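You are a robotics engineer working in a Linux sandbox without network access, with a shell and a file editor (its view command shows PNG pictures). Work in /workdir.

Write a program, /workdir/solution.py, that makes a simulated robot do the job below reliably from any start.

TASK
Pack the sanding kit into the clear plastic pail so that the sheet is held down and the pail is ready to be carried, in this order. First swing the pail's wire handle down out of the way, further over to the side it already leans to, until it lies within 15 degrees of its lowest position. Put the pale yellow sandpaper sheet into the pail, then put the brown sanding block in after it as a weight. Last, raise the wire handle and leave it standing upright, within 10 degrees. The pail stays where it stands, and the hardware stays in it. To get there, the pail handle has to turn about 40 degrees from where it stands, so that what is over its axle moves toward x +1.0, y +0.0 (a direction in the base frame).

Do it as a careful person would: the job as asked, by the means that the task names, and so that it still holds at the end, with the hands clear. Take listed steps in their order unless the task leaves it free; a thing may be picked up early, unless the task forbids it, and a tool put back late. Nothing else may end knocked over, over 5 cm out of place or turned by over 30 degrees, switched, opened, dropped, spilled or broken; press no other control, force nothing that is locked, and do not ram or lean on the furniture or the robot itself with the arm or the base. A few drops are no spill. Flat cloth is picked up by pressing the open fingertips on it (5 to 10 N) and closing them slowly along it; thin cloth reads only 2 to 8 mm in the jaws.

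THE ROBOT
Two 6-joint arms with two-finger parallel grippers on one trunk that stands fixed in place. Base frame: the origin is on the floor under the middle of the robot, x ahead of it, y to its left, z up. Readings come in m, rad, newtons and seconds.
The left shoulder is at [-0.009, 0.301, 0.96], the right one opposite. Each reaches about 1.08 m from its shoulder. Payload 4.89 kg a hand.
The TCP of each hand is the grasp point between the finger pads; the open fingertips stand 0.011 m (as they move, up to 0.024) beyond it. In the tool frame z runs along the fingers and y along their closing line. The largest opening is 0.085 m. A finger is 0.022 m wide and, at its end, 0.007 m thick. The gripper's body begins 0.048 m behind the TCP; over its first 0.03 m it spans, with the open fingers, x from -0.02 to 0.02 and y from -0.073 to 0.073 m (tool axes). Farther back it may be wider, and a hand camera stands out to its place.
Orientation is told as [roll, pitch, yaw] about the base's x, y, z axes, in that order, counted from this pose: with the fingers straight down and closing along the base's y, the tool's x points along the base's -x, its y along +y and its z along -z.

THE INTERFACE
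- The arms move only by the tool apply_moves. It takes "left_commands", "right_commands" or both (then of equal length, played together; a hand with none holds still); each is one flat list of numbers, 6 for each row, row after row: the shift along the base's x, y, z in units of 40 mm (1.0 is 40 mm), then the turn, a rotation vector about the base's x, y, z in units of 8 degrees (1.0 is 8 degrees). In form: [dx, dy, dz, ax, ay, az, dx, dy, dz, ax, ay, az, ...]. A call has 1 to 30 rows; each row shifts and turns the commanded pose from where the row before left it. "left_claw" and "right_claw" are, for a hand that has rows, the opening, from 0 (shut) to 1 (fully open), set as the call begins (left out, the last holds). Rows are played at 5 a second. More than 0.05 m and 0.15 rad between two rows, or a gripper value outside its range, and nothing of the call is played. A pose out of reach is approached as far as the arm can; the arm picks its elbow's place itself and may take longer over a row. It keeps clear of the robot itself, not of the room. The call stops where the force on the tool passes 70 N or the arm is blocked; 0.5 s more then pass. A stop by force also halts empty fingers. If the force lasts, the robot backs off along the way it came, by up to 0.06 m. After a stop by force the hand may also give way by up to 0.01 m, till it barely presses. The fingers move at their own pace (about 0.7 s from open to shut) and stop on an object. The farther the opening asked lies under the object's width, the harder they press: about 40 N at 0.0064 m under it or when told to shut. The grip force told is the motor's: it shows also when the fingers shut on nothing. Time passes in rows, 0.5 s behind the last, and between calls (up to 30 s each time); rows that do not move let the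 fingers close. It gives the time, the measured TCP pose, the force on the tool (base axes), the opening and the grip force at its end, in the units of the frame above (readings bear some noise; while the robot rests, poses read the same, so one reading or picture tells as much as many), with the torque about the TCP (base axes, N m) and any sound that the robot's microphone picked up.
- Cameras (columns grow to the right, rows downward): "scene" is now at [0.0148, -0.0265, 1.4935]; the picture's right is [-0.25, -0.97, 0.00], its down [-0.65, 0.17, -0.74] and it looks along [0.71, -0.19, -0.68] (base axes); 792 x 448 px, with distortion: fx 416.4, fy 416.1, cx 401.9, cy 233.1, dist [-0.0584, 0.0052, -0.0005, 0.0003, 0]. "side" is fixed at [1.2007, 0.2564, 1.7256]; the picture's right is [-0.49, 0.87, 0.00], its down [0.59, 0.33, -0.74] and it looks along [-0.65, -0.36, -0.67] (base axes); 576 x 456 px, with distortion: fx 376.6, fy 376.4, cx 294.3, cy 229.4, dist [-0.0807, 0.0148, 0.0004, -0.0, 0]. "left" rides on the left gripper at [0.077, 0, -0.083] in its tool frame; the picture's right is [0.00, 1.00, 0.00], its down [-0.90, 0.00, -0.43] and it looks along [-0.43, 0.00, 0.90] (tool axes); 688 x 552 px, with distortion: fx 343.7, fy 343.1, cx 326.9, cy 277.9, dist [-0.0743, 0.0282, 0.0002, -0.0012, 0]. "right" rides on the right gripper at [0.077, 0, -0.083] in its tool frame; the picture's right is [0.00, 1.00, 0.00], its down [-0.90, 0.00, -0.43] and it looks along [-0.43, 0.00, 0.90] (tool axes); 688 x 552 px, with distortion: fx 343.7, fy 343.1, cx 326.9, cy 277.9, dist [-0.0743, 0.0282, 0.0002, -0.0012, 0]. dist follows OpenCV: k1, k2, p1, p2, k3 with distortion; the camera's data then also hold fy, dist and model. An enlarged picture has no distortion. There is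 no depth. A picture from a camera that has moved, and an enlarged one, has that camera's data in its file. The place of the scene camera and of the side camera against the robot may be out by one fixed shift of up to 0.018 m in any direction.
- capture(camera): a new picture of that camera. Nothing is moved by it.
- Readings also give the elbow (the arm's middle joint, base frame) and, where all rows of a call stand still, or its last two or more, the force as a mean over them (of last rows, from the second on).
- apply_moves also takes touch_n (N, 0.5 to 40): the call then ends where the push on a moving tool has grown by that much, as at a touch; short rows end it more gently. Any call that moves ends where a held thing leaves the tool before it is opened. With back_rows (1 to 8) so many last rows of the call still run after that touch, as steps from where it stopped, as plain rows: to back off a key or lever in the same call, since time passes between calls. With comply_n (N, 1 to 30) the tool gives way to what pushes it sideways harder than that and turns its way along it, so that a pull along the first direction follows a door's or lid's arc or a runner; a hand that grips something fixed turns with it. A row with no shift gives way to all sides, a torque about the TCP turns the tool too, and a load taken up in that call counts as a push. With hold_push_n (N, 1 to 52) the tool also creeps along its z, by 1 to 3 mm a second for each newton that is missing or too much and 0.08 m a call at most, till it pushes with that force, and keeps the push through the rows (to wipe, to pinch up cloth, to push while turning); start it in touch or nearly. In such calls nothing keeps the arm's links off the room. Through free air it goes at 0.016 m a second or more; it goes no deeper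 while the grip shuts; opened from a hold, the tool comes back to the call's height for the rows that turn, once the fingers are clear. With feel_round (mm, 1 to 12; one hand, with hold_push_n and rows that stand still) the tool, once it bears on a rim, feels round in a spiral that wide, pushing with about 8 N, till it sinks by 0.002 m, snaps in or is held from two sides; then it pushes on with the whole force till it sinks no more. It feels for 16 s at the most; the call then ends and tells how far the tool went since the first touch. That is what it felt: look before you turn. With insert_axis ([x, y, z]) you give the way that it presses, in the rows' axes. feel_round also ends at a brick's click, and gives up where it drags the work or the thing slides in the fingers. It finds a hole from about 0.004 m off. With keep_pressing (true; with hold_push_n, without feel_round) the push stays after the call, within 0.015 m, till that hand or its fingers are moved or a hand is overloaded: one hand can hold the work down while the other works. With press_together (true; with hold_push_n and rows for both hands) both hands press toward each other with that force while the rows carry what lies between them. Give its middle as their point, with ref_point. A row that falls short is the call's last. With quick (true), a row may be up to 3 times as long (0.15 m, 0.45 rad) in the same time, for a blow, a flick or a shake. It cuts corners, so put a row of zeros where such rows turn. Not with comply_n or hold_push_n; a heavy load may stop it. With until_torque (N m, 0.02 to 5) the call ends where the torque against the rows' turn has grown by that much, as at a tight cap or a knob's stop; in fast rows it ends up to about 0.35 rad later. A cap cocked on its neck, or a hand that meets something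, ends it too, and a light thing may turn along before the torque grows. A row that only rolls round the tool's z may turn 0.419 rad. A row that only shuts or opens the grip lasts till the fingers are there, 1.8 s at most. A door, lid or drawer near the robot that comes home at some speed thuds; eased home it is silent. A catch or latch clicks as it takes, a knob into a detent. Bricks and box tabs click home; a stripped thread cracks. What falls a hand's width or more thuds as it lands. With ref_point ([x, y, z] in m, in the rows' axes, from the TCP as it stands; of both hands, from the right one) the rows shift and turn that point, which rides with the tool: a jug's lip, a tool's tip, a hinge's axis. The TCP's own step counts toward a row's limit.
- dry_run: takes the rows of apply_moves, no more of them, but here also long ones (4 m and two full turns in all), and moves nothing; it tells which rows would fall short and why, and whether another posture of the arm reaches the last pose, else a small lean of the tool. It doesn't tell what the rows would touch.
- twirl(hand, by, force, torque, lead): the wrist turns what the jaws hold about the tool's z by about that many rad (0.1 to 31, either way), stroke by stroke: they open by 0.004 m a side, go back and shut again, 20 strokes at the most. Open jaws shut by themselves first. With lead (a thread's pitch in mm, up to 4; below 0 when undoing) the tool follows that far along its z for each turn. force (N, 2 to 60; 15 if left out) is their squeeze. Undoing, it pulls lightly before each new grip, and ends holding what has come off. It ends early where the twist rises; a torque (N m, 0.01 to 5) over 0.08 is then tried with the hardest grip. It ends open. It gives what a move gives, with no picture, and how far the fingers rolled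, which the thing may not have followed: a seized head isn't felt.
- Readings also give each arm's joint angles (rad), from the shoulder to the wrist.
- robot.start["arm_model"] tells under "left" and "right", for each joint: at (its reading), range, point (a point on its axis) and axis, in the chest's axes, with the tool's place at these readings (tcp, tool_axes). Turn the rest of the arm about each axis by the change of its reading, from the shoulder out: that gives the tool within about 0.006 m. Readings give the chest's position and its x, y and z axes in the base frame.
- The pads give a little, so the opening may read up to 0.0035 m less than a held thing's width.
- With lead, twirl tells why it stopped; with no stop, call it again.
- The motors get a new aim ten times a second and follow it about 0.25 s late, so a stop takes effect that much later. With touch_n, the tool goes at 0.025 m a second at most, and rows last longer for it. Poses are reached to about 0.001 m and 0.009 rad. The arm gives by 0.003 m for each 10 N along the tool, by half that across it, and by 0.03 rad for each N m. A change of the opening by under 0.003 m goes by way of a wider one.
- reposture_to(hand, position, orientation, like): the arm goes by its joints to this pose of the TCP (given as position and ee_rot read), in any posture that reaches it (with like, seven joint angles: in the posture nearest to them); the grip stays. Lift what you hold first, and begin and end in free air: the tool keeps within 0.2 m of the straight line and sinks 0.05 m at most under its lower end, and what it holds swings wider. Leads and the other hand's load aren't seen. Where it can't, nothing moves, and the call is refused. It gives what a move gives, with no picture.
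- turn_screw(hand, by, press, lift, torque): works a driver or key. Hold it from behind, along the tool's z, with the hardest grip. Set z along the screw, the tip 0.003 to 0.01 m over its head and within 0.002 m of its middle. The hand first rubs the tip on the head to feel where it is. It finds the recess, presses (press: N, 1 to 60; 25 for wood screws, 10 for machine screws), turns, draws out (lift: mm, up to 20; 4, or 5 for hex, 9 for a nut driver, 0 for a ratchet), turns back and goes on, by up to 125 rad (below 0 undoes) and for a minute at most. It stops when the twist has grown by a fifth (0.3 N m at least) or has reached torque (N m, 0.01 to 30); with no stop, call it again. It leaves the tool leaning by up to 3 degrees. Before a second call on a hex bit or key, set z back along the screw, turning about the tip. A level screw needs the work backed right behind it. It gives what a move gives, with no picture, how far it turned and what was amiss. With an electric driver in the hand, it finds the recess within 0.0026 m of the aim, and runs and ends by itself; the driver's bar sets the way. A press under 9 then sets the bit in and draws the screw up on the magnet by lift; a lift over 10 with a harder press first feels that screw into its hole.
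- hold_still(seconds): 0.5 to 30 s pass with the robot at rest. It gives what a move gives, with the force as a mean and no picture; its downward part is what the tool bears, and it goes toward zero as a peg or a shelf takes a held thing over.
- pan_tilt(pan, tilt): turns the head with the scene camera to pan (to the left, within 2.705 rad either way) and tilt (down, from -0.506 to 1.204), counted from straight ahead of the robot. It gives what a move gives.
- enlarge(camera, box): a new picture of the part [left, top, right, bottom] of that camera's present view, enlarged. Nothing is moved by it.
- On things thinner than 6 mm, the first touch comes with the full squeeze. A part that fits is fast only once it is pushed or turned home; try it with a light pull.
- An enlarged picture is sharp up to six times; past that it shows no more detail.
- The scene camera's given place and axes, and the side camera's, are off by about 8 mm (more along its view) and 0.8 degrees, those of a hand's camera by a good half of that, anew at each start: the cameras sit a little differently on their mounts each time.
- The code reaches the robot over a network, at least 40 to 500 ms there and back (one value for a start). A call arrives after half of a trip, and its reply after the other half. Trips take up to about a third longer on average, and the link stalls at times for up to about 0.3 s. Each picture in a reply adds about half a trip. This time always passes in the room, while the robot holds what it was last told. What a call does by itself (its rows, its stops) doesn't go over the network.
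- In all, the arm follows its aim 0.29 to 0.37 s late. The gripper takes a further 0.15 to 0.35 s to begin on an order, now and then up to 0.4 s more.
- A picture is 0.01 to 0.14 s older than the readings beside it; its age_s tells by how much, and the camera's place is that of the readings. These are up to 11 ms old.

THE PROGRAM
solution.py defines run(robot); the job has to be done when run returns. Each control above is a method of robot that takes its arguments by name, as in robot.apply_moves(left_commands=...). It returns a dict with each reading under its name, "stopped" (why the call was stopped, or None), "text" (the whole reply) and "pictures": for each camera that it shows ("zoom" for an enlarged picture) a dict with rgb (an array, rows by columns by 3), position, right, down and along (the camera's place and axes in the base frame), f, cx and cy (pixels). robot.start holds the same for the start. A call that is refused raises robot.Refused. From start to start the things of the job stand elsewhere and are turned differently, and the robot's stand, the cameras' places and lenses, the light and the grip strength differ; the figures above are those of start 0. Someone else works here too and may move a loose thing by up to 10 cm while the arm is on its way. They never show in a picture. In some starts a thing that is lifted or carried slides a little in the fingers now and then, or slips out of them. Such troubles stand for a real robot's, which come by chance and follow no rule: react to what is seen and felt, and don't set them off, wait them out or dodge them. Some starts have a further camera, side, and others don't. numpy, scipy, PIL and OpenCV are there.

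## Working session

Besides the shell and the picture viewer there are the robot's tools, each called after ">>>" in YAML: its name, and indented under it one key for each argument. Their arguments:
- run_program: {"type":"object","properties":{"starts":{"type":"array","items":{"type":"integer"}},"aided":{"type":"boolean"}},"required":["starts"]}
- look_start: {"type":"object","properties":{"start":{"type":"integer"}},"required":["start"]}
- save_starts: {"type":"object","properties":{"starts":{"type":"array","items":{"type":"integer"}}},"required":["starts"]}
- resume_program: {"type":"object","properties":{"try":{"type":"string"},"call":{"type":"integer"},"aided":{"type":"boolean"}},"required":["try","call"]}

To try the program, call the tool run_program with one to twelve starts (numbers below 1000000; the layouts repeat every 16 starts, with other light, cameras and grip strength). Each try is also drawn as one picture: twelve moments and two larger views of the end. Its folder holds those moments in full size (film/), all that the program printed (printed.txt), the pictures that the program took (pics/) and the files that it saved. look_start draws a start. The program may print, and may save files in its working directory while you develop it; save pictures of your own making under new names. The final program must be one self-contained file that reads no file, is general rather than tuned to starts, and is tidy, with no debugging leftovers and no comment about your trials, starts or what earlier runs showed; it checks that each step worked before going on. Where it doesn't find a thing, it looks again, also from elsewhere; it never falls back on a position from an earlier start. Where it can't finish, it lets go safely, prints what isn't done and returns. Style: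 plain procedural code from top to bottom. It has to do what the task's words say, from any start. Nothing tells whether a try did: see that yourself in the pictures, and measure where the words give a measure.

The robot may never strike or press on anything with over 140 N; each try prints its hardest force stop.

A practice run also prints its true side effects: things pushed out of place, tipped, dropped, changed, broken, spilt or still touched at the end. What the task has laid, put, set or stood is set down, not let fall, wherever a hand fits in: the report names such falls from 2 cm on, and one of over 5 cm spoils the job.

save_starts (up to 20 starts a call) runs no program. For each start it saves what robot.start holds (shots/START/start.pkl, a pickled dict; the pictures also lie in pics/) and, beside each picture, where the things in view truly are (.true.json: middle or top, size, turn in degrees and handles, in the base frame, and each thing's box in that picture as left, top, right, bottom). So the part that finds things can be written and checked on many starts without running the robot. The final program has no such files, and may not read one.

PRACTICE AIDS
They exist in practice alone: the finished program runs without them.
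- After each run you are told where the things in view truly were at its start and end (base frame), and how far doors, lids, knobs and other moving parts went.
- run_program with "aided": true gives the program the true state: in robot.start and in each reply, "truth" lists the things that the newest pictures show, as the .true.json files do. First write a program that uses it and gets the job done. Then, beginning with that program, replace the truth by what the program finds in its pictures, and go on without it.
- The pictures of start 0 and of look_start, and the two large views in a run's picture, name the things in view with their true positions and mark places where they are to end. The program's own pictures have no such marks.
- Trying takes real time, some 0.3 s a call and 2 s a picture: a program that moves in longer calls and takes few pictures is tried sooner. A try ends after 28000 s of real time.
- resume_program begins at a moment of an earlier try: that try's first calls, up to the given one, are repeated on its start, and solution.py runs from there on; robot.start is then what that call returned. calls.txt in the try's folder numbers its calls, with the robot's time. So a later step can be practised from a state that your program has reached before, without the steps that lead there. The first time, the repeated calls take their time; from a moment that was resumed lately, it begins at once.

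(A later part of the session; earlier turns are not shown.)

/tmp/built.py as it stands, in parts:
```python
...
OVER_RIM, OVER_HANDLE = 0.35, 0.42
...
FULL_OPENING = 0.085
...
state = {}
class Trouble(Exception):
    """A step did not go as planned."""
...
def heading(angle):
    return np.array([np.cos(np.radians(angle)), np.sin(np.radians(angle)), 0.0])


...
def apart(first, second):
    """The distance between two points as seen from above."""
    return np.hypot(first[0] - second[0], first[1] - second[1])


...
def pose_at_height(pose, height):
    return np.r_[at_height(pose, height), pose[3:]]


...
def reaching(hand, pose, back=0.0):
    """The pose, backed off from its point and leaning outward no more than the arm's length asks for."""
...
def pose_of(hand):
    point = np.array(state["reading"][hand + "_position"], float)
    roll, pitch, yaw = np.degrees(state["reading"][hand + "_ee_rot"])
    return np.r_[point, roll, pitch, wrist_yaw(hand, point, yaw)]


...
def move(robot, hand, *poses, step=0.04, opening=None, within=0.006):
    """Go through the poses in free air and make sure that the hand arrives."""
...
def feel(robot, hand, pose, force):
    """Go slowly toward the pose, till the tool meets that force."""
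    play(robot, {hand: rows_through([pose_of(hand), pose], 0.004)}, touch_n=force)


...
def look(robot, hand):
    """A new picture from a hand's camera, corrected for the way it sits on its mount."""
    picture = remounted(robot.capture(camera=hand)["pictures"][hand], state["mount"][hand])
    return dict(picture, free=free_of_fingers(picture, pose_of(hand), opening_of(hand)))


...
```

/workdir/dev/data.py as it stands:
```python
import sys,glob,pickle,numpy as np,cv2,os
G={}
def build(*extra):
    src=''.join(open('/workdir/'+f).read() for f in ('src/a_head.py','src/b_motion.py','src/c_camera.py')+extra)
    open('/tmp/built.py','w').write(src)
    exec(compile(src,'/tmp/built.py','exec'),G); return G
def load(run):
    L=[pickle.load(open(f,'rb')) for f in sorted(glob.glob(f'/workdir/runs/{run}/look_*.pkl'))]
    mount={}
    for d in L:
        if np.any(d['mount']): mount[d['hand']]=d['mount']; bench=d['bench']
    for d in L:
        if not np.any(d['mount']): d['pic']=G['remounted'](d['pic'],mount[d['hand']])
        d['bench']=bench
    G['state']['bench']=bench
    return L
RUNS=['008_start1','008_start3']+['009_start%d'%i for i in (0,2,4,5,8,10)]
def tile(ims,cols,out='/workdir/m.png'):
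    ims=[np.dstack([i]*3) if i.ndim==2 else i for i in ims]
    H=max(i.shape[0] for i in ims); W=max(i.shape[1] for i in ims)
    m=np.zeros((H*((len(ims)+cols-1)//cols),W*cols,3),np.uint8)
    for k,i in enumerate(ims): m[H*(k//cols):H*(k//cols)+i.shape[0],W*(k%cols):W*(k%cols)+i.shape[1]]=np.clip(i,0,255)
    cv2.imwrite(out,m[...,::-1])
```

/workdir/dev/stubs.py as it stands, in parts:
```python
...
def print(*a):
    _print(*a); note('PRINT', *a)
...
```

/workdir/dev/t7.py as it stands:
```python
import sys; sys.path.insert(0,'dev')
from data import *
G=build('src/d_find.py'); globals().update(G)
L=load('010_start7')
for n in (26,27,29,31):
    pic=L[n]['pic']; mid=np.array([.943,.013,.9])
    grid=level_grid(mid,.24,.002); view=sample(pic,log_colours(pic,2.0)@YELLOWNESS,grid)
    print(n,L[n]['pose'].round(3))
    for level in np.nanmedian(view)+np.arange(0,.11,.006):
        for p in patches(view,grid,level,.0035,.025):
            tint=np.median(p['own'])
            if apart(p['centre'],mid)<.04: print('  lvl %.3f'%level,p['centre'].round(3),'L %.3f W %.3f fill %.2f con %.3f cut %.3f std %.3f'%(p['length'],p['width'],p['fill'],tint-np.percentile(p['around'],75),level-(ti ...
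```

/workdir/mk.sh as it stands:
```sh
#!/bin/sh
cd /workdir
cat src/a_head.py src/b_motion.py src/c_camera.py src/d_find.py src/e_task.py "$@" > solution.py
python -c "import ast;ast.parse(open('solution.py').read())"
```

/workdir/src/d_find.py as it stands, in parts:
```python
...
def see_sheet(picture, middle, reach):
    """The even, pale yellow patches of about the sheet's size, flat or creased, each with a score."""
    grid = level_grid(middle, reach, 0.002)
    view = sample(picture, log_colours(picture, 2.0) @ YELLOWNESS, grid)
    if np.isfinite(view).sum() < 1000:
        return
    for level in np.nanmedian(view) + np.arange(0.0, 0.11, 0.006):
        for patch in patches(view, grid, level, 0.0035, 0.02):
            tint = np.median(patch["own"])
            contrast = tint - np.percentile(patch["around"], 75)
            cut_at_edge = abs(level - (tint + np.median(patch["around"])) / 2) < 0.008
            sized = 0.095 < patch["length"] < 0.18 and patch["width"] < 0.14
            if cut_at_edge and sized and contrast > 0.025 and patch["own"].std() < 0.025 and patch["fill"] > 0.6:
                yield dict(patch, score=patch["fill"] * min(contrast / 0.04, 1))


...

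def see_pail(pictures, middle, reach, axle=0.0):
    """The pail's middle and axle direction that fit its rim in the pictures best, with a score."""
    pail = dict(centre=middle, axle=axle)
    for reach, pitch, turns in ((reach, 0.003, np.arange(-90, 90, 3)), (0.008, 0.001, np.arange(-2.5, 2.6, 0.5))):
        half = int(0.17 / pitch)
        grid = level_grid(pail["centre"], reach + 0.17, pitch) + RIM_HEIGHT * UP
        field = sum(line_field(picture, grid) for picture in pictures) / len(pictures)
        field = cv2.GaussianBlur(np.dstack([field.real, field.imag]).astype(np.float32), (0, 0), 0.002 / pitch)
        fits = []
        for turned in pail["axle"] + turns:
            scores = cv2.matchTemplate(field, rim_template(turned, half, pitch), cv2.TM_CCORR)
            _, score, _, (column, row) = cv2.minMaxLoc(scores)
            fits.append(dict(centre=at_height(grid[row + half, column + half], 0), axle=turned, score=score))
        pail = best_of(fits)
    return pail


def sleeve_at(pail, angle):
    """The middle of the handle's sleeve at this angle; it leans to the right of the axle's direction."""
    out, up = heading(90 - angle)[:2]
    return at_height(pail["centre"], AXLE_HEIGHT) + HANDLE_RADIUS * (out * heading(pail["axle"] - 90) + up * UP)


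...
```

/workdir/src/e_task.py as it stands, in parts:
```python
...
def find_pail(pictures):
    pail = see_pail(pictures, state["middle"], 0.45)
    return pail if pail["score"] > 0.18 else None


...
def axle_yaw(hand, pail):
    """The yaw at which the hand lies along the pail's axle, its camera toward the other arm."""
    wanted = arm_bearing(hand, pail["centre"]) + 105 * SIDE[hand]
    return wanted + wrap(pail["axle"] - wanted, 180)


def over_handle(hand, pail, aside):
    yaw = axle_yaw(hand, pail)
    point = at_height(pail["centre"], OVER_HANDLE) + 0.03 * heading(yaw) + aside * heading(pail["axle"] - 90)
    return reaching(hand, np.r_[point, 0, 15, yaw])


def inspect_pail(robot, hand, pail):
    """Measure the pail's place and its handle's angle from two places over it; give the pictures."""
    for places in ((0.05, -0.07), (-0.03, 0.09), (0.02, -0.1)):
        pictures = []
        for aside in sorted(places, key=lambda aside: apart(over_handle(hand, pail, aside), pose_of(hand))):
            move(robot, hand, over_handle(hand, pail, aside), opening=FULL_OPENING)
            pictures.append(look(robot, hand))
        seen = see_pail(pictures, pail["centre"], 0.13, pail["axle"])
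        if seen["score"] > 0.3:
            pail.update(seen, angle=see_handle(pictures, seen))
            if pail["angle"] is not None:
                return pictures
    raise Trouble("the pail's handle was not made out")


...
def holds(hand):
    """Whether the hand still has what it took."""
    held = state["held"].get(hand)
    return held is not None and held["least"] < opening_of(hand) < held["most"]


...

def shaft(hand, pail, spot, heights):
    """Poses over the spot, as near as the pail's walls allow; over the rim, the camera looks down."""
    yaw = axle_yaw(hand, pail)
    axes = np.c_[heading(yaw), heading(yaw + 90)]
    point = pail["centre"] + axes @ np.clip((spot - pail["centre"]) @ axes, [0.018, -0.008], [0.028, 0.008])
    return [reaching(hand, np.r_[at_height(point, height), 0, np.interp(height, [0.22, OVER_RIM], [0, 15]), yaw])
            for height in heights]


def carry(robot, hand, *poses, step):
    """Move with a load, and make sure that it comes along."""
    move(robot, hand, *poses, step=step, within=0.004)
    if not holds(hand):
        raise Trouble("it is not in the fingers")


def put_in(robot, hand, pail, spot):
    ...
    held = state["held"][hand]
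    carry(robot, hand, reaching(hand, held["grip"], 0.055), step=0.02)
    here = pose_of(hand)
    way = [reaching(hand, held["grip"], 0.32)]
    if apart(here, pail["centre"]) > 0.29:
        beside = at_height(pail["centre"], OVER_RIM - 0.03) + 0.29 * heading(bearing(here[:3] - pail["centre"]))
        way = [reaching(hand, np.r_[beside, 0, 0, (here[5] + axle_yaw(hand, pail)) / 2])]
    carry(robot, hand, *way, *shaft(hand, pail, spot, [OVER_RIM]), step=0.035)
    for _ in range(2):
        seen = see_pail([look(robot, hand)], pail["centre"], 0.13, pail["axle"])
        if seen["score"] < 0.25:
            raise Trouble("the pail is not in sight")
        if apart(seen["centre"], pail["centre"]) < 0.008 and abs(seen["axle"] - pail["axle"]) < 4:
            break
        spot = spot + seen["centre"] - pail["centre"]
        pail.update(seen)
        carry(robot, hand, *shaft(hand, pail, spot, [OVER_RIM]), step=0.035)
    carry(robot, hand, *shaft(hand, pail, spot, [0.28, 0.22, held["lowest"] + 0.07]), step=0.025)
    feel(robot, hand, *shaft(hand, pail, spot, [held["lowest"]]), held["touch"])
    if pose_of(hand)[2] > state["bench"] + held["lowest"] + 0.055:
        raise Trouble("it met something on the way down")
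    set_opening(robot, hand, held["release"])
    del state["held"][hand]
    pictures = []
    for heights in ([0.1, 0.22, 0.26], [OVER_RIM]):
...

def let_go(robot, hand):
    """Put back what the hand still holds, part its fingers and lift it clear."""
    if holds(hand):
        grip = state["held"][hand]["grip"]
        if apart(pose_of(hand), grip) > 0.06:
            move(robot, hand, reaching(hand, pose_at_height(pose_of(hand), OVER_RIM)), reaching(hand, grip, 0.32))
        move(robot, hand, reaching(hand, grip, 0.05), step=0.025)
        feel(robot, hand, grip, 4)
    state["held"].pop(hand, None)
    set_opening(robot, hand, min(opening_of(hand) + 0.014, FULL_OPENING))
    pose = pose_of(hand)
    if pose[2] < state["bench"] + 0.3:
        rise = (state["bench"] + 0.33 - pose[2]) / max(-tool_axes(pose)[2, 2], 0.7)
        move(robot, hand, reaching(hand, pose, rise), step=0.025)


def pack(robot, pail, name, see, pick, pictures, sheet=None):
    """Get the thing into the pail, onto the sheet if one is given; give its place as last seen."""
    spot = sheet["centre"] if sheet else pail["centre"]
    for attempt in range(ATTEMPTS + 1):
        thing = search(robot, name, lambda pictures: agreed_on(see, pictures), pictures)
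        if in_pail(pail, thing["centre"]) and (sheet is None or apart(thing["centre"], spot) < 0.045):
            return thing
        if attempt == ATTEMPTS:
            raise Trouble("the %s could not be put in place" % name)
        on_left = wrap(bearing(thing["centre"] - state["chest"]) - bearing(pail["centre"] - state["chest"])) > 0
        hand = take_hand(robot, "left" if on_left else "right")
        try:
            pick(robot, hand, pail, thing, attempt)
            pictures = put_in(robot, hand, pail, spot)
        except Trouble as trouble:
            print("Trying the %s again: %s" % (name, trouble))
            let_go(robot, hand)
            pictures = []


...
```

```bash
cd /workdir; ls runs/010_start7/look_* | wc -l; sed -i "s#sorted(glob.glob(f'/workdir/runs/{run}/look_\*.pkl'))#sorted(glob.glob(f'/workdir/runs/{run}/look_*.pkl'),key=lambda f:int(f.split('look_')[1][:-4]))#" dev/data.py; python dev/t7.py | head -40
```

```text
106
26 [  0.887   0.16    1.185   1.318 -27.387 -69.385]
  lvl 0.065 [0.951 0.008 0.901] L 0.189 W 0.116 fill 0.66 con 0.054 cut -0.020 std 0.018
  lvl 0.071 [0.945 0.007 0.901] L 0.181 W 0.106 fill 0.70 con 0.055 cut -0.014 std 0.015
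  lvl 0.077 [0.948 0.013 0.901] L 0.175 W 0.099 fill 0.74 con 0.054 cut -0.009 std 0.012
  lvl 0.083 [0.943 0.012 0.901] L 0.166 W 0.095 fill 0.78 con 0.053 cut -0.004 std 0.011
  lvl 0.089 [0.941 0.013 0.901] L 0.163 W 0.088 fill 0.81 con 0.052 cut 0.002 std 0.009
  lvl 0.095 [0.941 0.013 0.901] L 0.162 W 0.087 fill 0.81 con 0.052 cut 0.008 std 0.008
  lvl 0.101 [0.941 0.014 0.901] L 0.159 W 0.083 fill 0.82 con 0.049 cut 0.013 std 0.008
  lvl 0.107 [0.941 0.015 0.901] L 0.155 W 0.080 fill 0.82 con 0.045 cut 0.018 std 0.007
  lvl 0.113 [0.942 0.017 0.901] L 0.150 W 0.071 fill 0.70 con 0.020 cut 0.016 std 0.006
27 [ 9.2900e-01  3.1000e-02  9.5300e-01 -1.1500e-01 -2.2231e+01 -6.2109e+01]
  lvl 0.065 [ 0.957 -0.007  0.901] L 0.218 W 0.099 fill 0.71 con 0.054 cut -0.024 std 0.021
  lvl 0.071 [ 0.955 -0.008  0.901] L 0.215 W 0.094 fill 0.72 con 0.053 cut -0.019 std 0.019
  lvl 0.077 [ 0.954 -0.006  0.901] L 0.211 W 0.093 fill 0.73 con 0.053 cut -0.014 std 0.017
  lvl 0.083 [ 0.953 -0.006  0.901] L 0.208 W 0.092 fill 0.73 con 0.053 cut -0.008 std 0.016
  lvl 0.089 [ 0.953 -0.006  0.901] L 0.207 W 0.091 fill 0.74 con 0.053 cut -0.002 std 0.016
  lvl 0.095 [ 0.953 -0.005  0.901] L 0.205 W 0.090 fill 0.73 con 0.052 cut 0.004 std 0.015
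  lvl 0.101 [ 0.953 -0.005  0.901] L 0.203 W 0.089 fill 0.74 con 0.052 cut 0.009 std 0.015
  lvl 0.107 [0.95  0.003 0.901] L 0.185 W 0.085 fill 0.79 con 0.051 cut 0.015 std 0.015
  lvl 0.113 [0.948 0.005 0.901] L 0.182 W 0.078 fill 0.64 con 0.017 cut 0.010 std 0.015
  lvl 0.119 [0.936 0.02  0.901] L 0.140 W 0.060 fill 0.60 con 0.020 cut -0.008 std 0.013
  lvl 0.125 [0.932 0.024 0.901] L 0.129 W 0.056 fill 0.55 con 0.022 cut -0.004 std 0.012
29 [ 9.3300e-01  3.4000e-02  9.5100e-01  0.0000e+00 -2.4007e+01 -6.3369e+01]
  lvl 0.065 [ 0.96  -0.01   0.901] L 0.229 W 0.101 fill 0.68 con 0.054 cut -0.023 std 0.022
  lvl 0.071 [ 0.958 -0.009  0.901] L 0.221 W 0.096 fill 0.70 con 0.054 cut -0.018 std 0.020
  lvl 0.077 [ 0.956 -0.01   0.901] L 0.218 W 0.092 fill 0.72 con 0.053 cut -0.013 std 0.018
  lvl 0.083 [ 0.955 -0.01   0.901] L 0.215 W 0.091 fill 0.73 con 0.053 cut -0.007 std 0.017
  lvl 0.089 [ 0.954 -0.009  0.901] L 0.212 W 0.090 fill 0.73 con 0.052 cut -0.001 std 0.017
  lvl 0.095 [ 0.954 -0.008  0.901] L 0.210 W 0.089 fill 0.73 con 0.052 cut 0.004 std 0.016
  lvl 0.101 [ 0.953 -0.006  0.901] L 0.206 W 0.089 fill 0.74 con 0.052 cut 0.010 std 0.016
  lvl 0.107 [ 0.952 -0.003  0.901] L 0.199 W 0.088 fill 0.73 con 0.050 cut 0.015 std 0.016
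  lvl 0.113 [0.946 0.008 0.901] L 0.174 W 0.081 fill 0.63 con 0.018 cut 0.007 std 0.016
  lvl 0.119 [0.92  0.028 0.901] L 0.121 W 0.069 fill 0.61 con 0.023 cut -0.008 std 0.014
  lvl 0.125 [0.918 0.03  0.901] L 0.114 W 0.066 fill 0.57 con 0.024 cut -0.004 std 0.013
31 [ 9.3000e-01  3.1000e-02  9.5200e-01 -1.1500e-01 -2.1772e+01 -6.2624e+01]
  lvl 0.065 [ 0.956 -0.008  0.901] L 0.218 W 0.103 fill 0.71 con 0.056 cut -0.023 std 0.023
  lvl 0.071 [ 0.955 -0.006  0.901] L 0.211 W 0.098 fill 0.70 con 0.055 cut -0.018 std 0.019
  lvl 0.077 [ 0.954 -0.005  0.901] L 0.209 W 0.095 fill 0.71 con 0.054 cut -0.013 std 0.017
  lvl 0.083 [ 0.953 -0.006  0.901] L 0.207 W 0.091 fill 0.73 con 0.054 cut -0.007 std 0.016
  lvl 0.089 [ 0.953 -0.006  0.901] L 0.205 W 0.089 fill 0.74 con 0.053 cut -0.002 std 0.015
```

```bash
cd /workdir; python - <<'E'
import re
def sub(f,a,b):
    s=open(f).read(); assert s.count(a)==1,(f,a,s.count(a)); open(f,'w').write(s.replace(a,b))
d='src/d_find.py'; e='src/e_task.py'
sub(d,'''def see_pail(pictures, middle, reach, axle=0.0):
    """The pail's middle and axle direction that fit its rim in the pictures best, with a score."""
    pail = dict(centre=middle, axle=axle)
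    for reach, pitch, turns in ((reach, 0.003, np.arange(-90, 90, 3)), (0.008, 0.001, np.arange(-2.5, 2.6, 0.5))):
''','''def see_pail(pictures, pail, reach=0.13, turn=39):
    """The middle and axle direction, so near to the given ones, that fit the pail's rim best, with a score."""
    for reach, pitch, turns in ((reach, 0.003, np.arange(-turn, turn + 1, 3)), (0.008, 0.001, np.arange(-2.5, 2.6, 0.5))):
''')
sub(d,'0.095 < patch["length"] < 0.18 and','0.095 < patch["length"] < 0.22 and')
sub(e,'pail = see_pail(pictures, state["middle"], 0.45)','pail = see_pail(pictures, dict(centre=state["middle"], axle=0.0), 0.45, 90)')
sub(e,'see_pail(pictures, pail["centre"], 0.13, pail["axle"])','see_pail(pictures, pail)')
sub(e,'see_pail([look(robot, hand)], pail["centre"], 0.13, pail["axle"])','see_pail([look(robot, hand)], pail)')
sub(e,'''def let_go(robot, hand):
    """Put back what the hand still holds, part its fingers and lift it clear."""
    if holds(hand):
        grip = state["held"][hand]["grip"]
        if apart(pose_of(hand), grip) > 0.06:
            move(robot, hand, reaching(hand, pose_at_height(pose_of(hand), OVER_RIM)), reaching(hand, grip, 0.32))
        move(robot, hand, reaching(hand, grip, 0.05), step=0.025)
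        feel(robot, hand, grip, 4)
    state["held"].pop(hand, None)
''','''def put_back(robot, hand):
    """Lower the load to where it was taken from."""
    grip = state["held"][hand]["grip"]
    if apart(pose_of(hand), grip) > 0.06:
        move(robot, hand, reaching(hand, pose_at_height(pose_of(hand), OVER_RIM)), reaching(hand, grip, 0.32))
    move(robot, hand, reaching(hand, grip, 0.05), step=0.025)
    feel(robot, hand, grip, 4)


def let_go(robot, hand):
    """Put back what the hand still holds, part its fingers and lift it clear."""
    try:
        if holds(hand):
            put_back(robot, hand)
    except Trouble:
        if holds(hand):
            raise
    state["held"].pop(hand, None)
''')
E
cat > dev/t8.py <<'E'
import sys; sys.path.insert(0,'dev')
from data import *
G=build('src/d_find.py'); globals().update(G)
for run in RUNS+['010_start%d'%i for i in (7,9,11,15)]:
    L=load(run)
    for n,d in enumerate(L):
        if d['tag'].startswith('put_in') :
            t=[v for k,v in d['truth'].items() if k.startswith('clear')][0]
            c=np.array(t['centre']); yaw=t.get('now',t.get('yaw'))
            out=[]
            for off,dy in (((0,0),0),((.07,.05),25),((-.06,-.07),-25)):
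                s=see_pail([d['pic']],dict(centre=c+[*off,0],axle=yaw+dy))
                out.append('%s %.1f %.2f'%(((s['centre']-c)[:2]*1000).round(),s['axle']-yaw,s['score']))
            print(run,n,'o%.3f z%.2f'%(d['opening'],d['pose'][2]),' | '.join(out))
E
python dev/t8.py
```

```text
008_start1 16 o0.002 z1.21 [ 1. -2.] 0.5 0.45 | [ 1. -2.] 0.5 0.45 | [ 1. -2.] 0.5 0.45
008_start1 17 o0.002 z0.94 [-140. -140.] -41.5 0.00 | [-70. -90.] -16.5 0.00 | [-200. -210.] -66.5 0.00
008_start1 18 o0.055 z0.94 [-140. -140.] -41.5 0.00 | [-70. -90.] -16.5 0.00 | [-200. -210.] -66.5 0.00
008_start1 19 o0.055 z1.07 [81. 63.] -36.5 0.01 | [ 87. -22.] -0.5 0.01 | [ -77. -172.] -45.5 0.01
008_start1 20 o0.085 z1.21 [ 1. -2.] 0.5 0.56 | [ 1. -2.] 0.0 0.56 | [ 1. -2.] 0.0 0.56
008_start1 27 o0.062 z1.21 [ 1. -2.] -0.5 0.45 | [ 1. -2.] 0.5 0.45 | [ 1. -2.] 0.5 0.45
008_start1 28 o0.062 z0.95 [-140. -140.] -41.5 0.00 | [-70. -90.] -16.5 0.00 | [-200. -210.] -66.5 0.00
008_start1 29 o0.076 z0.95 [-140. -140.] -41.5 0.00 | [-70. -90.] -16.5 0.00 | [-200. -210.] -66.5 0.00
008_start1 30 o0.076 z1.07 [-103. -110.] -35.0 0.01 | [ 83. -90.] 0.5 0.01 | [-109. -107.] -33.5 0.01
008_start1 31 o0.085 z1.21 [ 1. -2.] 0.5 0.55 | [ 1. -2.] 0.0 0.55 | [ 1. -2.] 0.0 0.55
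008_start3 16 o0.002 z1.21 [-1. -2.] -0.5 0.46 | [-1. -2.] -0.5 0.46 | [-1. -2.] -0.5 0.46
008_start3 17 o0.002 z0.94 [-140. -140.] -41.5 0.00 | [-70. -90.] -16.5 0.00 | [-200. -210.] -66.5 0.00
008_start3 18 o0.055 z0.94 [-140. -140.] -41.5 0.00 | [-70. -90.] -16.5 0.00 | [-200. -210.] -66.5 0.00
008_start3 19 o0.055 z1.07 [-128.  -34.] 9.5 0.01 | [21. 90.] 24.5 0.01 | [-124.  -21.] 2.5 0.01
008_start3 20 o0.085 z1.21 [-1. -2.] -1.0 0.57 | [-1. -2.] -1.0 0.57 | [-1. -2.] -1.0 0.57
008_start3 27 o0.062 z1.21 [-1. -2.] -0.5 0.45 | [-2. -2.] 1.5 0.43 | [-1. -2.] -0.5 0.45
008_start3 28 o0.062 z0.94 [-140. -140.] -41.5 0.00 | [-70. -90.] -16.5 0.00 | [-200. -210.] -66.5 0.00
008_start3 29 o0.076 z0.94 [-140. -140.] -41.5 0.00 | [-70. -90.] -16.5 0.00 | [-200. -210.] -66.5 0.00
008_start3 30 o0.076 z1.07 [85. 13.] 2.0 0.01 | [ 86. -53.] 1.5 0.01 | [  47. -168.] -3.5 0.02
008_start3 31 o0.085 z1.21 [-1. -1.] -1.0 0.56 | [-1. -1.] -1.0 0.56 | [-1. -1.] -1.0 0.56
009_start0 16 o0.002 z1.21 [ 1. -2.] 0.5 0.45 | [ 1. -2.] 0.5 0.45 | [ 1. -2.] 0.5 0.45
009_start0 17 o0.002 z0.94 [-140. -140.] -41.5 0.00 | [-70. -90.] -16.5 0.00 | [-200. -210.] -66.5 0.00
009_start0 18 o0.055 z0.94 [-140. -140.] -41.5 0.00 | [-70. -90.] -16.5 0.00 | [-200. -210.] -66.5 0.00
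009_start0 19 o0.055 z1.07 [ 81. -54.] 1.5 0.02 | [ 81. -54.] 1.5 0.02 | [-133. -109.] 1.0 0.02
009_start0 20 o0.085 z1.21 [ 1. -2.] 0.5 0.45 | [ 1. -2.] -0.5 0.45 | [ 1. -2.] -0.5 0.45
009_start0 27 o0.062 z1.21 [ 1. -2.] 0.5 0.43 | [ 1. -2.] 0.5 0.43 | [ 1. -2.] 0.5 0.43
009_start0 28 o0.062 z0.94 [-140. -140.] -41.5 0.00 | [-70. -90.] -16.5 0.00 | [-200. -210.] -66.5 0.00
009_start0 29 o0.077 z0.94 [-140. -140.] -41.5 0.00 | [-70. -90.] -16.5 0.00 | [-200. -210.] -66.5 0.00
009_start0 30 o0.077 z1.07 [-132.  -55.] 1.5 0.02 | [ 81. -52.] 1.5 0.02 | [-133. -108.] 1.0 0.02
009_start0 31 o0.085 z1.21 [ 2. -2.] -0.5 0.47 | [ 2. -2.] -0.5 0.47 | [ 2. -2.] -0.5 0.47
009_start2 16 o0.002 z1.21 [0. 0.] 0.5 0.44 | [0. 0.] 0.5 0.44 | [0. 0.] 0.5 0.44
009_start2 17 o0.002 z0.94 [-140. -140.] -41.5 0.00 | [-70. -90.] -16.5 0.00 | [-200. -210.] -66.5 0.00
009_start2 18 o0.055 z0.94 [-140. -140.] -41.5 0.00 | [-70. -90.] -16.5 0.00 | [-200. -210.] -66.5 0.00
009_start2 19 o0.055 z1.07 [-133.  -50.] 1.5 0.02 | [ 80. -51.] 1.5 0.02 | [-133.  -50.] 1.5 0.02
009_start2 20 o0.085 z1.21 [1. 0.] 0.0 0.41 | [1. 0.] 0.0 0.41 | [1. 0.] 0.0 0.41
009_start2 27 o0.062 z1.21 [0. 0.] 0.0 0.41 | [0. 0.] 0.0 0.41 | [0. 0.] 0.0 0.41
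009_start2 28 o0.062 z0.95 [-140. -140.] -41.5 0.00 | [-70. -90.] -16.5 0.00 | [-200. -210.] -66.5 0.00
009_start2 29 o0.076 z0.95 [-140. -140.] -41.5 0.00 | [-70. -90.] -16.5 0.00 | [-200. -210.] -66.5 0.00
009_start2 30 o0.076 z1.07 [ 81. -47.] 1.5 0.01 | [ 81. -53.] 1.5 0.01 | [  70. -152.] 8.5 0.01
009_start2 31 o0.085 z1.21 [0. 0.] 0.5 0.42 | [0. 0.] 0.5 0.42 | [1. 0.] -1.5 0.41
009_start4 16 o0.002 z1.21 [ 1. -2.] 0.0 0.46 | [ 1. -2.] 0.0 0.46 | [ 1. -2.] 0.0 0.46
009_start4 17 o0.002 z0.94 [-140. -140.] -41.5 0.00 | [-70. -90.] -16.5 0.00 | [-200. -210.] -66.5 0.00
009_start4 18 o0.055 z0.94 [-140. -140.] -41.5 0.00 | [-70. -90.] -16.5 0.00 | [-200. -210.] -66.5 0.00
009_start4 19 o0.055 z1.07 [ 41. 100.] -36.5 0.01 | [ 87. -44.] 1.5 0.01 | [-109. -101.] -33.5 0.01
009_start4 20 o0.085 z1.21 [ 1. -1.] 0.0 0.59 | [ 1. -1.] 0.0 0.59 | [ 1. -1.] 0.0 0.59
009_start4 27 o0.062 z1.21 [ 1. -1.] 0.0 0.45 | [ 1. -1.] 0.0 0.45 | [ 1. -1.] 0.0 0.45
009_start4 28 o0.062 z0.94 [-140. -140.] -41.5 0.00 | [-70. -90.] -16.5 0.00 | [-200. -210.] -66.5 0.00
009_start4 29 o0.076 z0.94 [-140. -140.] -41.5 0.00 | [-70. -90.] -16.5 0.00 | [-200. -210.] -66.5 0.00
009_start4 30 o0.076 z1.07 [43. 94.] 9.5 0.01 | [66. 81.] -2.5 0.02 | [-134.  -90.] -48.5 0.01
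009_start4 31 o0.085 z1.21 [1. 0.] 0.0 0.55 | [1. 0.] 0.0 0.55 | [1. 0.] 0.0 0.55
009_start5 16 o0.002 z1.21 [  0. -36.] -0.5 0.30 | [2. 4.] 0.0 0.33 | [2. 4.] 0.0 0.33
009_start5 17 o0.002 z0.94 [-140. -140.] -41.5 0.00 | [-70. -90.] -16.5 0.00 | [-200. -210.] -66.5 0.00
009_start5 18 o0.055 z0.94 [-140. -140.] -41.5 0.00 | [-70. -90.] -16.5 0.00 | [-200. -210.] -66.5 0.00
009_start5 19 o0.055 z1.07 [-91.  -4.] -21.5 0.00 | [ 87. -46.] 1.5 0.01 | [-120.  -82.] -41.0 0.01
009_start5 20 o0.085 z1.21 [1. 1.] -0.5 0.41 | [  0. -39.] 0.0 0.37 | [  0. -39.] 0.0 0.37
009_start5 27 o0.062 z1.21 [  0. -32.] -0.5 0.30 | [  0. -32.] -0.5 0.30 | [  0. -32.] -0.5 0.30
009_start5 28 o0.062 z0.94 [-140. -140.] -41.5 0.00 | [-70. -90.] -16.5 0.00 | [-200. -210.] -66.5 0.00
009_start5 29 o0.077 z0.95 [-140. -140.] -41.5 0.00 | [-70. -90.] -16.5 0.00 | [-200. -210.] -66.5 0.00
009_start5 30 o0.077 z1.07 [ 35. 101.] -34.0 0.01 | [ 86. -45.] 1.5 0.01 | [-103. -106.] -33.5 0.01
009_start5 31 o0.085 z1.21 [2. 1.] -0.5 0.41 | [  0. -38.] -0.5 0.37 | [  0. -38.] -0.5 0.37
009_start8 16 o0.002 z1.21 [ 0. -2.] 0.0 0.46 | [ 0. -2.] 0.0 0.46 | [ 0. -2.] 0.0 0.46
009_start8 17 o0.002 z0.94 [-140. -140.] -41.5 0.00 | [-70. -90.] -16.5 0.00 | [-200. -210.] -66.5 0.00
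009_start8 18 o0.055 z0.94 [-140. -140.] -41.5 0.00 | [-70. -90.] -16.5 0.00 | [-200. -210.] -66.5 0.00
009_start8 19 o0.055 z1.07 [41. 90.] 17.5 0.01 | [-60.  38.] 52.5 0.01 | [-122. -105.] 1.0 0.01
009_start8 20 o0.085 z1.21 [ 0. -2.] 0.0 0.57 | [ 0. -2.] 0.0 0.57 | [ 0. -2.] 0.0 0.57
009_start8 27 o0.062 z1.21 [ 0. -2.] -0.5 0.45 | [ 0. -2.] -0.5 0.45 | [ 0. -2.] -0.5 0.45
009_start8 28 o0.062 z0.94 [-140. -140.] -41.5 0.00 | [-70. -90.] -16.5 0.00 | [-200. -210.] -66.5 0.00
009_start8 29 o0.076 z0.94 [-140. -140.] -41.5 0.00 | [-70. -90.] -16.5 0.00 | [-200. -210.] -66.5 0.00
009_start8 30 o0.076 z1.07 [-29.  85.] -0.5 0.01 | [-67.  30.] 51.5 0.01 | [-62.  39.] -22.5 0.00
009_start8 31 o0.085 z1.21 [ 0. -2.] -0.5 0.56 | [ 0. -2.] -0.5 0.56 | [ 0. -2.] -0.5 0.56
009_start10 16 o0.002 z1.21 [ 0. -1.] 0.0 0.46 | [ 0. -1.] 0.0 0.46 | [ 0. -1.] 0.0 0.46
009_start10 17 o0.002 z0.94 [-140. -140.] -41.5 0.00 | [-70. -90.] -16.5 0.00 | [-200. -210.] -66.5 0.00
009_start10 18 o0.055 z0.94 [-140. -140.] -41.5 0.00 | [-70. -90.] -16.5 0.00 | [-200. -210.] -66.5 0.00
009_start10 19 o0.055 z1.07 [-125.  -53.] 3.5 0.01 | [-53.  61.] 55.5 0.01 | [-124. -109.] 3.0 0.01
009_start10 20 o0.085 z1.21 [ 0. -1.] 0.0 0.58 | [ 0. -1.] 0.0 0.58 | [ 0. -1.] 0.0 0.58
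009_start10 27 o0.062 z1.21 [0. 0.] 0.0 0.45 | [0. 0.] 0.0 0.45 | [0. 0.] 0.0 0.45
009_start10 28 o0.062 z0.96 [-140. -140.] -41.5 0.00 | [-70. -90.] -16.5 0.00 | [-200. -210.] -66.5 0.00
009_start10 29 o0.076 z0.96 [-140. -140.] -41.5 0.00 | [-70. -90.] -16.5 0.00 | [-200. -210.] -66.5 0.00
009_start10 30 o0.076 z1.07 [-125.  -45.] 1.5 0.01 | [140. -65.] 63.5 0.01 | [-124. -111.] 3.0 0.01
009_start10 31 o0.085 z1.21 [ 0. -1.] 0.0 0.58 | [ 0. -1.] 0.0 0.58 | [ 0. -1.] 0.0 0.58
010_start7 17 o0.002 z1.25 [-1. -1.] -1.0 0.42 | [-1. -1.] -1.0 0.42 | [-1. -1.] -0.5 0.42
010_start9 17 o0.002 z1.25 [0. 0.] 0.0 0.44 | [0. 0.] 0.0 0.44 | [0. 0.] 0.0 0.44
010_start9 18 o0.002 z1.25 [ 3. -1.] 0.5 0.42 | [ 3. -1.] 0.0 0.42 | [ 3. -1.] 0.0 0.42
010_start9 19 o0.056 z1.16 [ -2. -50.] -0.5 0.30 | [ -1. -51.] 1.0 0.31 | [ -1. -51.] 1.0 0.31
010_start9 20 o0.056 z1.25 [0. 0.] 0.0 0.54 | [0. 0.] 0.0 0.54 | [0. 0.] 0.0 0.54
010_start9 23 o0.062 z1.25 [ 0. -1.] 0.0 0.46 | [ 0. -1.] 0.0 0.46 | [ 0. -1.] 0.0 0.46
010_start9 24 o0.062 z1.25 [ 4. -1.] 0.5 0.45 | [ 4. -1.] 0.5 0.45 | [ 4. -1.] 0.5 0.45
010_start9 25 o0.076 z1.16 [ -1. -50.] -0.5 0.34 | [ -1. -50.] 0.0 0.34 | [ -1. -50.] 0.0 0.34
010_start9 26 o0.076 z1.25 [0. 1.] 0.0 0.56 | [0. 1.] 0.0 0.56 | [0. 1.] 0.0 0.56
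010_start11 17 o0.002 z1.25 [1. 0.] 0.0 0.46 | [1. 0.] 0.0 0.46 | [1. 0.] 0.0 0.46
010_start11 18 o0.002 z1.25 [ 15. -65.] 1.5 0.22 | [ 15. -65.] 1.5 0.22 | [ 15. -65.] 1.5 0.22
010_start11 29 o0.002 z1.25 [16. -1.] -0.5 0.39 | [16. -1.] -0.5 0.39 | [16. -1.] -0.5 0.39
010_start11 30 o0.002 z1.25 [0. 0.] 0.0 0.47 | [0. 0.] 0.0 0.47 | [0. 0.] 0.0 0.47
010_start11 31 o0.055 z1.16 [ 2. -1.] -1.5 0.26 | [ 2. -1.] -1.5 0.26 | [ 2. -1.] -1.5 0.26
010_start11 32 o0.055 z1.25 [39. -1.] -1.5 0.38 | [39. -1.] -1.5 0.38 | [39. -1.] -1.5 0.38
010_start11 35 o0.062 z1.25 [ 30. -65.] -10.5 0.19 | [ 33. -63.] -13.5 0.19 | [ 31. -63.] -11.0 0.18
010_start15 17 o0.002 z1.25 [1. 1.] -0.5 0.47 | [1. 1.] 0.5 0.48 | [1. 1.] 0.5 0.48
010_start15 18 o0.002 z1.25 [1. 0.] -0.5 0.48 | [1. 0.] -0.5 0.48 | [1. 0.] -0.5 0.48
010_start15 19 o0.056 z1.16 [  0. -55.] 0.5 0.33 | [  0. -55.] 0.5 0.33 | [  0. -55.] 0.5 0.33
010_start15 20 o0.056 z1.25 [1. 1.] 0.5 0.54 | [1. 1.] 0.5 0.54 | [1. 1.] 0.5 0.54
010_start15 23 o0.062 z1.25 [1. 1.] 0.5 0.46 | [1. 1.] 0.5 0.46 | [1. 1.] 0.5 0.46
010_start15 24 o0.062 z1.25 [-1.  0.] 0.0 0.51 | [-1.  0.] 0.0 0.51 | [-1.  0.] 0.0 0.51
010_start15 25 o0.076 z1.16 [  0. -53.] 0.5 0.36 | [  1. -15.] 1.0 0.31 | [  1. -15.] 1.0 0.31
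010_start15 26 o0.076 z1.25 [1. 1.] 0.0 0.58 | [1. 1.] 0.0 0.58 | [1. 1.] 0.0 0.58
```

```bash
cd /workdir; python - <<'E'
def sub(f,a,b):
    s=open(f).read(); assert s.count(a)==1,(f,a,s.count(a)); open(f,'w').write(s.replace(a,b))
d='src/d_find.py'; e='src/e_task.py'
sub(d,'''def sleeve_at(pail, angle):''','''def still_in_place(picture, pail):
    """Whether the picture shows the rim about as well at its known place as at any other."""
    return see_pail([picture], pail, 0.003, 0)["score"] > max(0.7 * see_pail([picture], pail)["score"], 0.15)


def sleeve_at(pail, angle):''')
sub(e,'''            move(robot, hand, over_handle(hand, pail, aside), opening=FULL_OPENING)
''','''            move(robot, hand, over_handle(hand, pail, aside), opening=None if holds(hand) else FULL_OPENING)
''')
sub(e,'''def shaft(hand, pail, spot, heights):
    """Poses over the spot, as near as the pail's walls allow; over the rim, the camera looks down."""
    yaw = axle_yaw(hand, pail)
    axes = np.c_[heading(yaw), heading(yaw + 90)]
    point = pail["centre"] + axes @ np.clip((spot - pail["centre"]) @ axes, [0.018, -0.008], [0.028, 0.008])
''','''def shaft(hand, pail, spot, heights):
    """Poses over a spot, counted from the pail's middle, as near to it as the walls allow."""
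    yaw = axle_yaw(hand, pail)
    axes = np.c_[heading(yaw), heading(yaw + 90)]
    point = pail["centre"] + axes @ np.clip(spot @ axes, [0.018, -0.008], [0.028, 0.008])
''')
sub(e,'''    for _ in range(2):
        seen = see_pail([look(robot, hand)], pail)
        if seen["score"] < 0.25:
            raise Trouble("the pail is not in sight")
        if apart(seen["centre"], pail["centre"]) < 0.008 and abs(seen["axle"] - pail["axle"]) < 4:
            break
        spot = spot + seen["centre"] - pail["centre"]
        pail.update(seen)
        carry(''','''    if not still_in_place(look(robot, hand), pail):
        inspect_pail(robot, hand, pail)
        carry(''')
sub(e,'''    spot = sheet["centre"] if sheet else pail["centre"]
''','''    spot = sheet["centre"] - pail["centre"] if sheet else np.zeros(3)
''')
sub(e,'apart(thing["centre"], spot) < 0.045','apart(thing["centre"], pail["centre"] + spot) < 0.045')
E
cat > dev/t8.py <<'E'
import sys; sys.path.insert(0,'dev')
from data import *
G=build('src/d_find.py'); globals().update(G)
rng=np.random.default_rng(0)
for run in RUNS+['010_start%d'%i for i in (7,9,11,15)]:
    L=load(run); out=[]
    for n,d in enumerate(L):
        if d['tag'].startswith('put_in') and d['pose'][2]>1.2 and (d['opening']<.01 or .06<d['opening']<.064):
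            t=[v for k,v in d['truth'].items() if k.startswith('clear')][0]
            c=np.array(t['centre']); yaw=t.get('now',t.get('yaw'))
            p=dict(centre=c,axle=yaw); a=see_pail([d['pic']],p,.003,0)['score']; b=see_pail([d['pic']],p)['score']
            fake=[see_pail([d['pic']],dict(centre=c+.03*heading(h),axle=yaw),.003,0)['score']/b for h in (0,90,180,270,45)]
            out.append('%d: %.2f/%.2f (%s)'%(n,a,b,' '.join('%.1f'%f for f in fake)))
    print(run,' | '.join(out))
E
python dev/t8.py
```

```text
008_start1 16: 0.45/0.45 (0.6 0.8 0.7 0.7 0.5) | 27: 0.45/0.45 (0.7 0.7 0.7 0.7 0.4)
008_start3 16: 0.46/0.46 (0.8 0.8 0.7 0.7 0.7) | 27: 0.45/0.45 (0.8 0.8 0.6 0.7 0.7)
009_start0 16: 0.45/0.45 (0.6 0.8 0.6 0.8 0.5) | 27: 0.43/0.43 (0.6 0.8 0.6 0.8 0.5)
009_start2 16: 0.44/0.44 (0.7 0.8 0.8 0.7 0.5) | 27: 0.41/0.41 (0.8 0.8 0.8 0.7 0.6)
009_start4 16: 0.46/0.46 (0.8 0.8 0.6 0.7 0.6) | 27: 0.45/0.45 (0.8 0.8 0.6 0.7 0.6)
009_start5 16: 0.33/0.30 (0.8 1.1 0.6 1.0 0.8) | 27: 0.33/0.30 (0.8 1.0 0.6 1.0 0.8)
009_start8 16: 0.46/0.46 (0.8 0.8 0.6 0.7 0.7) | 27: 0.45/0.45 (0.8 0.8 0.6 0.7 0.6)
009_start10 16: 0.46/0.46 (0.8 0.8 0.6 0.7 0.6) | 27: 0.45/0.45 (0.8 0.8 0.6 0.8 0.7)
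010_start7 17: 0.42/0.42 (0.6 0.8 0.6 0.8 0.4)
010_start9 17: 0.44/0.44 (0.6 0.6 0.6 0.9 0.4) | 18: 0.42/0.42 (1.0 0.3 0.8 0.4 0.4) | 23: 0.46/0.46 (0.7 0.7 0.7 0.8 0.4) | 24: 0.45/0.45 (0.9 0.3 0.7 0.5 0.2)
010_start11 17: 0.46/0.46 (0.6 0.8 0.7 0.9 0.4) | 18: 0.17/0.22 (1.0 0.3 0.9 0.7 0.4) | 29: 0.34/0.39 (0.9 0.4 0.8 0.5 0.4) | 30: 0.47/0.47 (0.6 0.8 0.6 0.9 0.5) | 35: 0.21/0.19 (1.1 0.5 1.0 0.8 0.2)
010_start15 17: 0.48/0.47 (0.6 0.8 0.6 0.9 0.4) | 18: 0.48/0.48 (0.7 0.4 0.7 0.5 0.3) | 23: 0.46/0.46 (0.7 0.8 0.8 0.9 0.5) | 24: 0.51/0.51 (0.7 0.5 0.7 0.5 0.3)
```

```bash
cd /workdir; python - <<'E'
def sub(f,a,b):
    s=open(f).read(); assert s.count(a)==1,(f,a,s.count(a)); open(f,'w').write(s.replace(a,b))
d='src/d_find.py'; e='src/e_task.py'
sub(d,'''    """Whether the picture shows the rim about as well at its known place as at any other."""
    return see_pail([picture], pail, 0.003, 0)["score"] > max(0.7 * see_pail([picture], pail)["score"], 0.15)
''','''    """Whether the picture shows the pail where it was last measured."""
    seen = see_pail([picture], pail)
    return seen["score"] > 0.25 and apart(seen["centre"], pail["centre"]) < 0.008 and abs(seen["axle"] - pail["axle"]) < 4
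''')
E
./mk.sh dev/stubs.py
```

```text
(no output)
```

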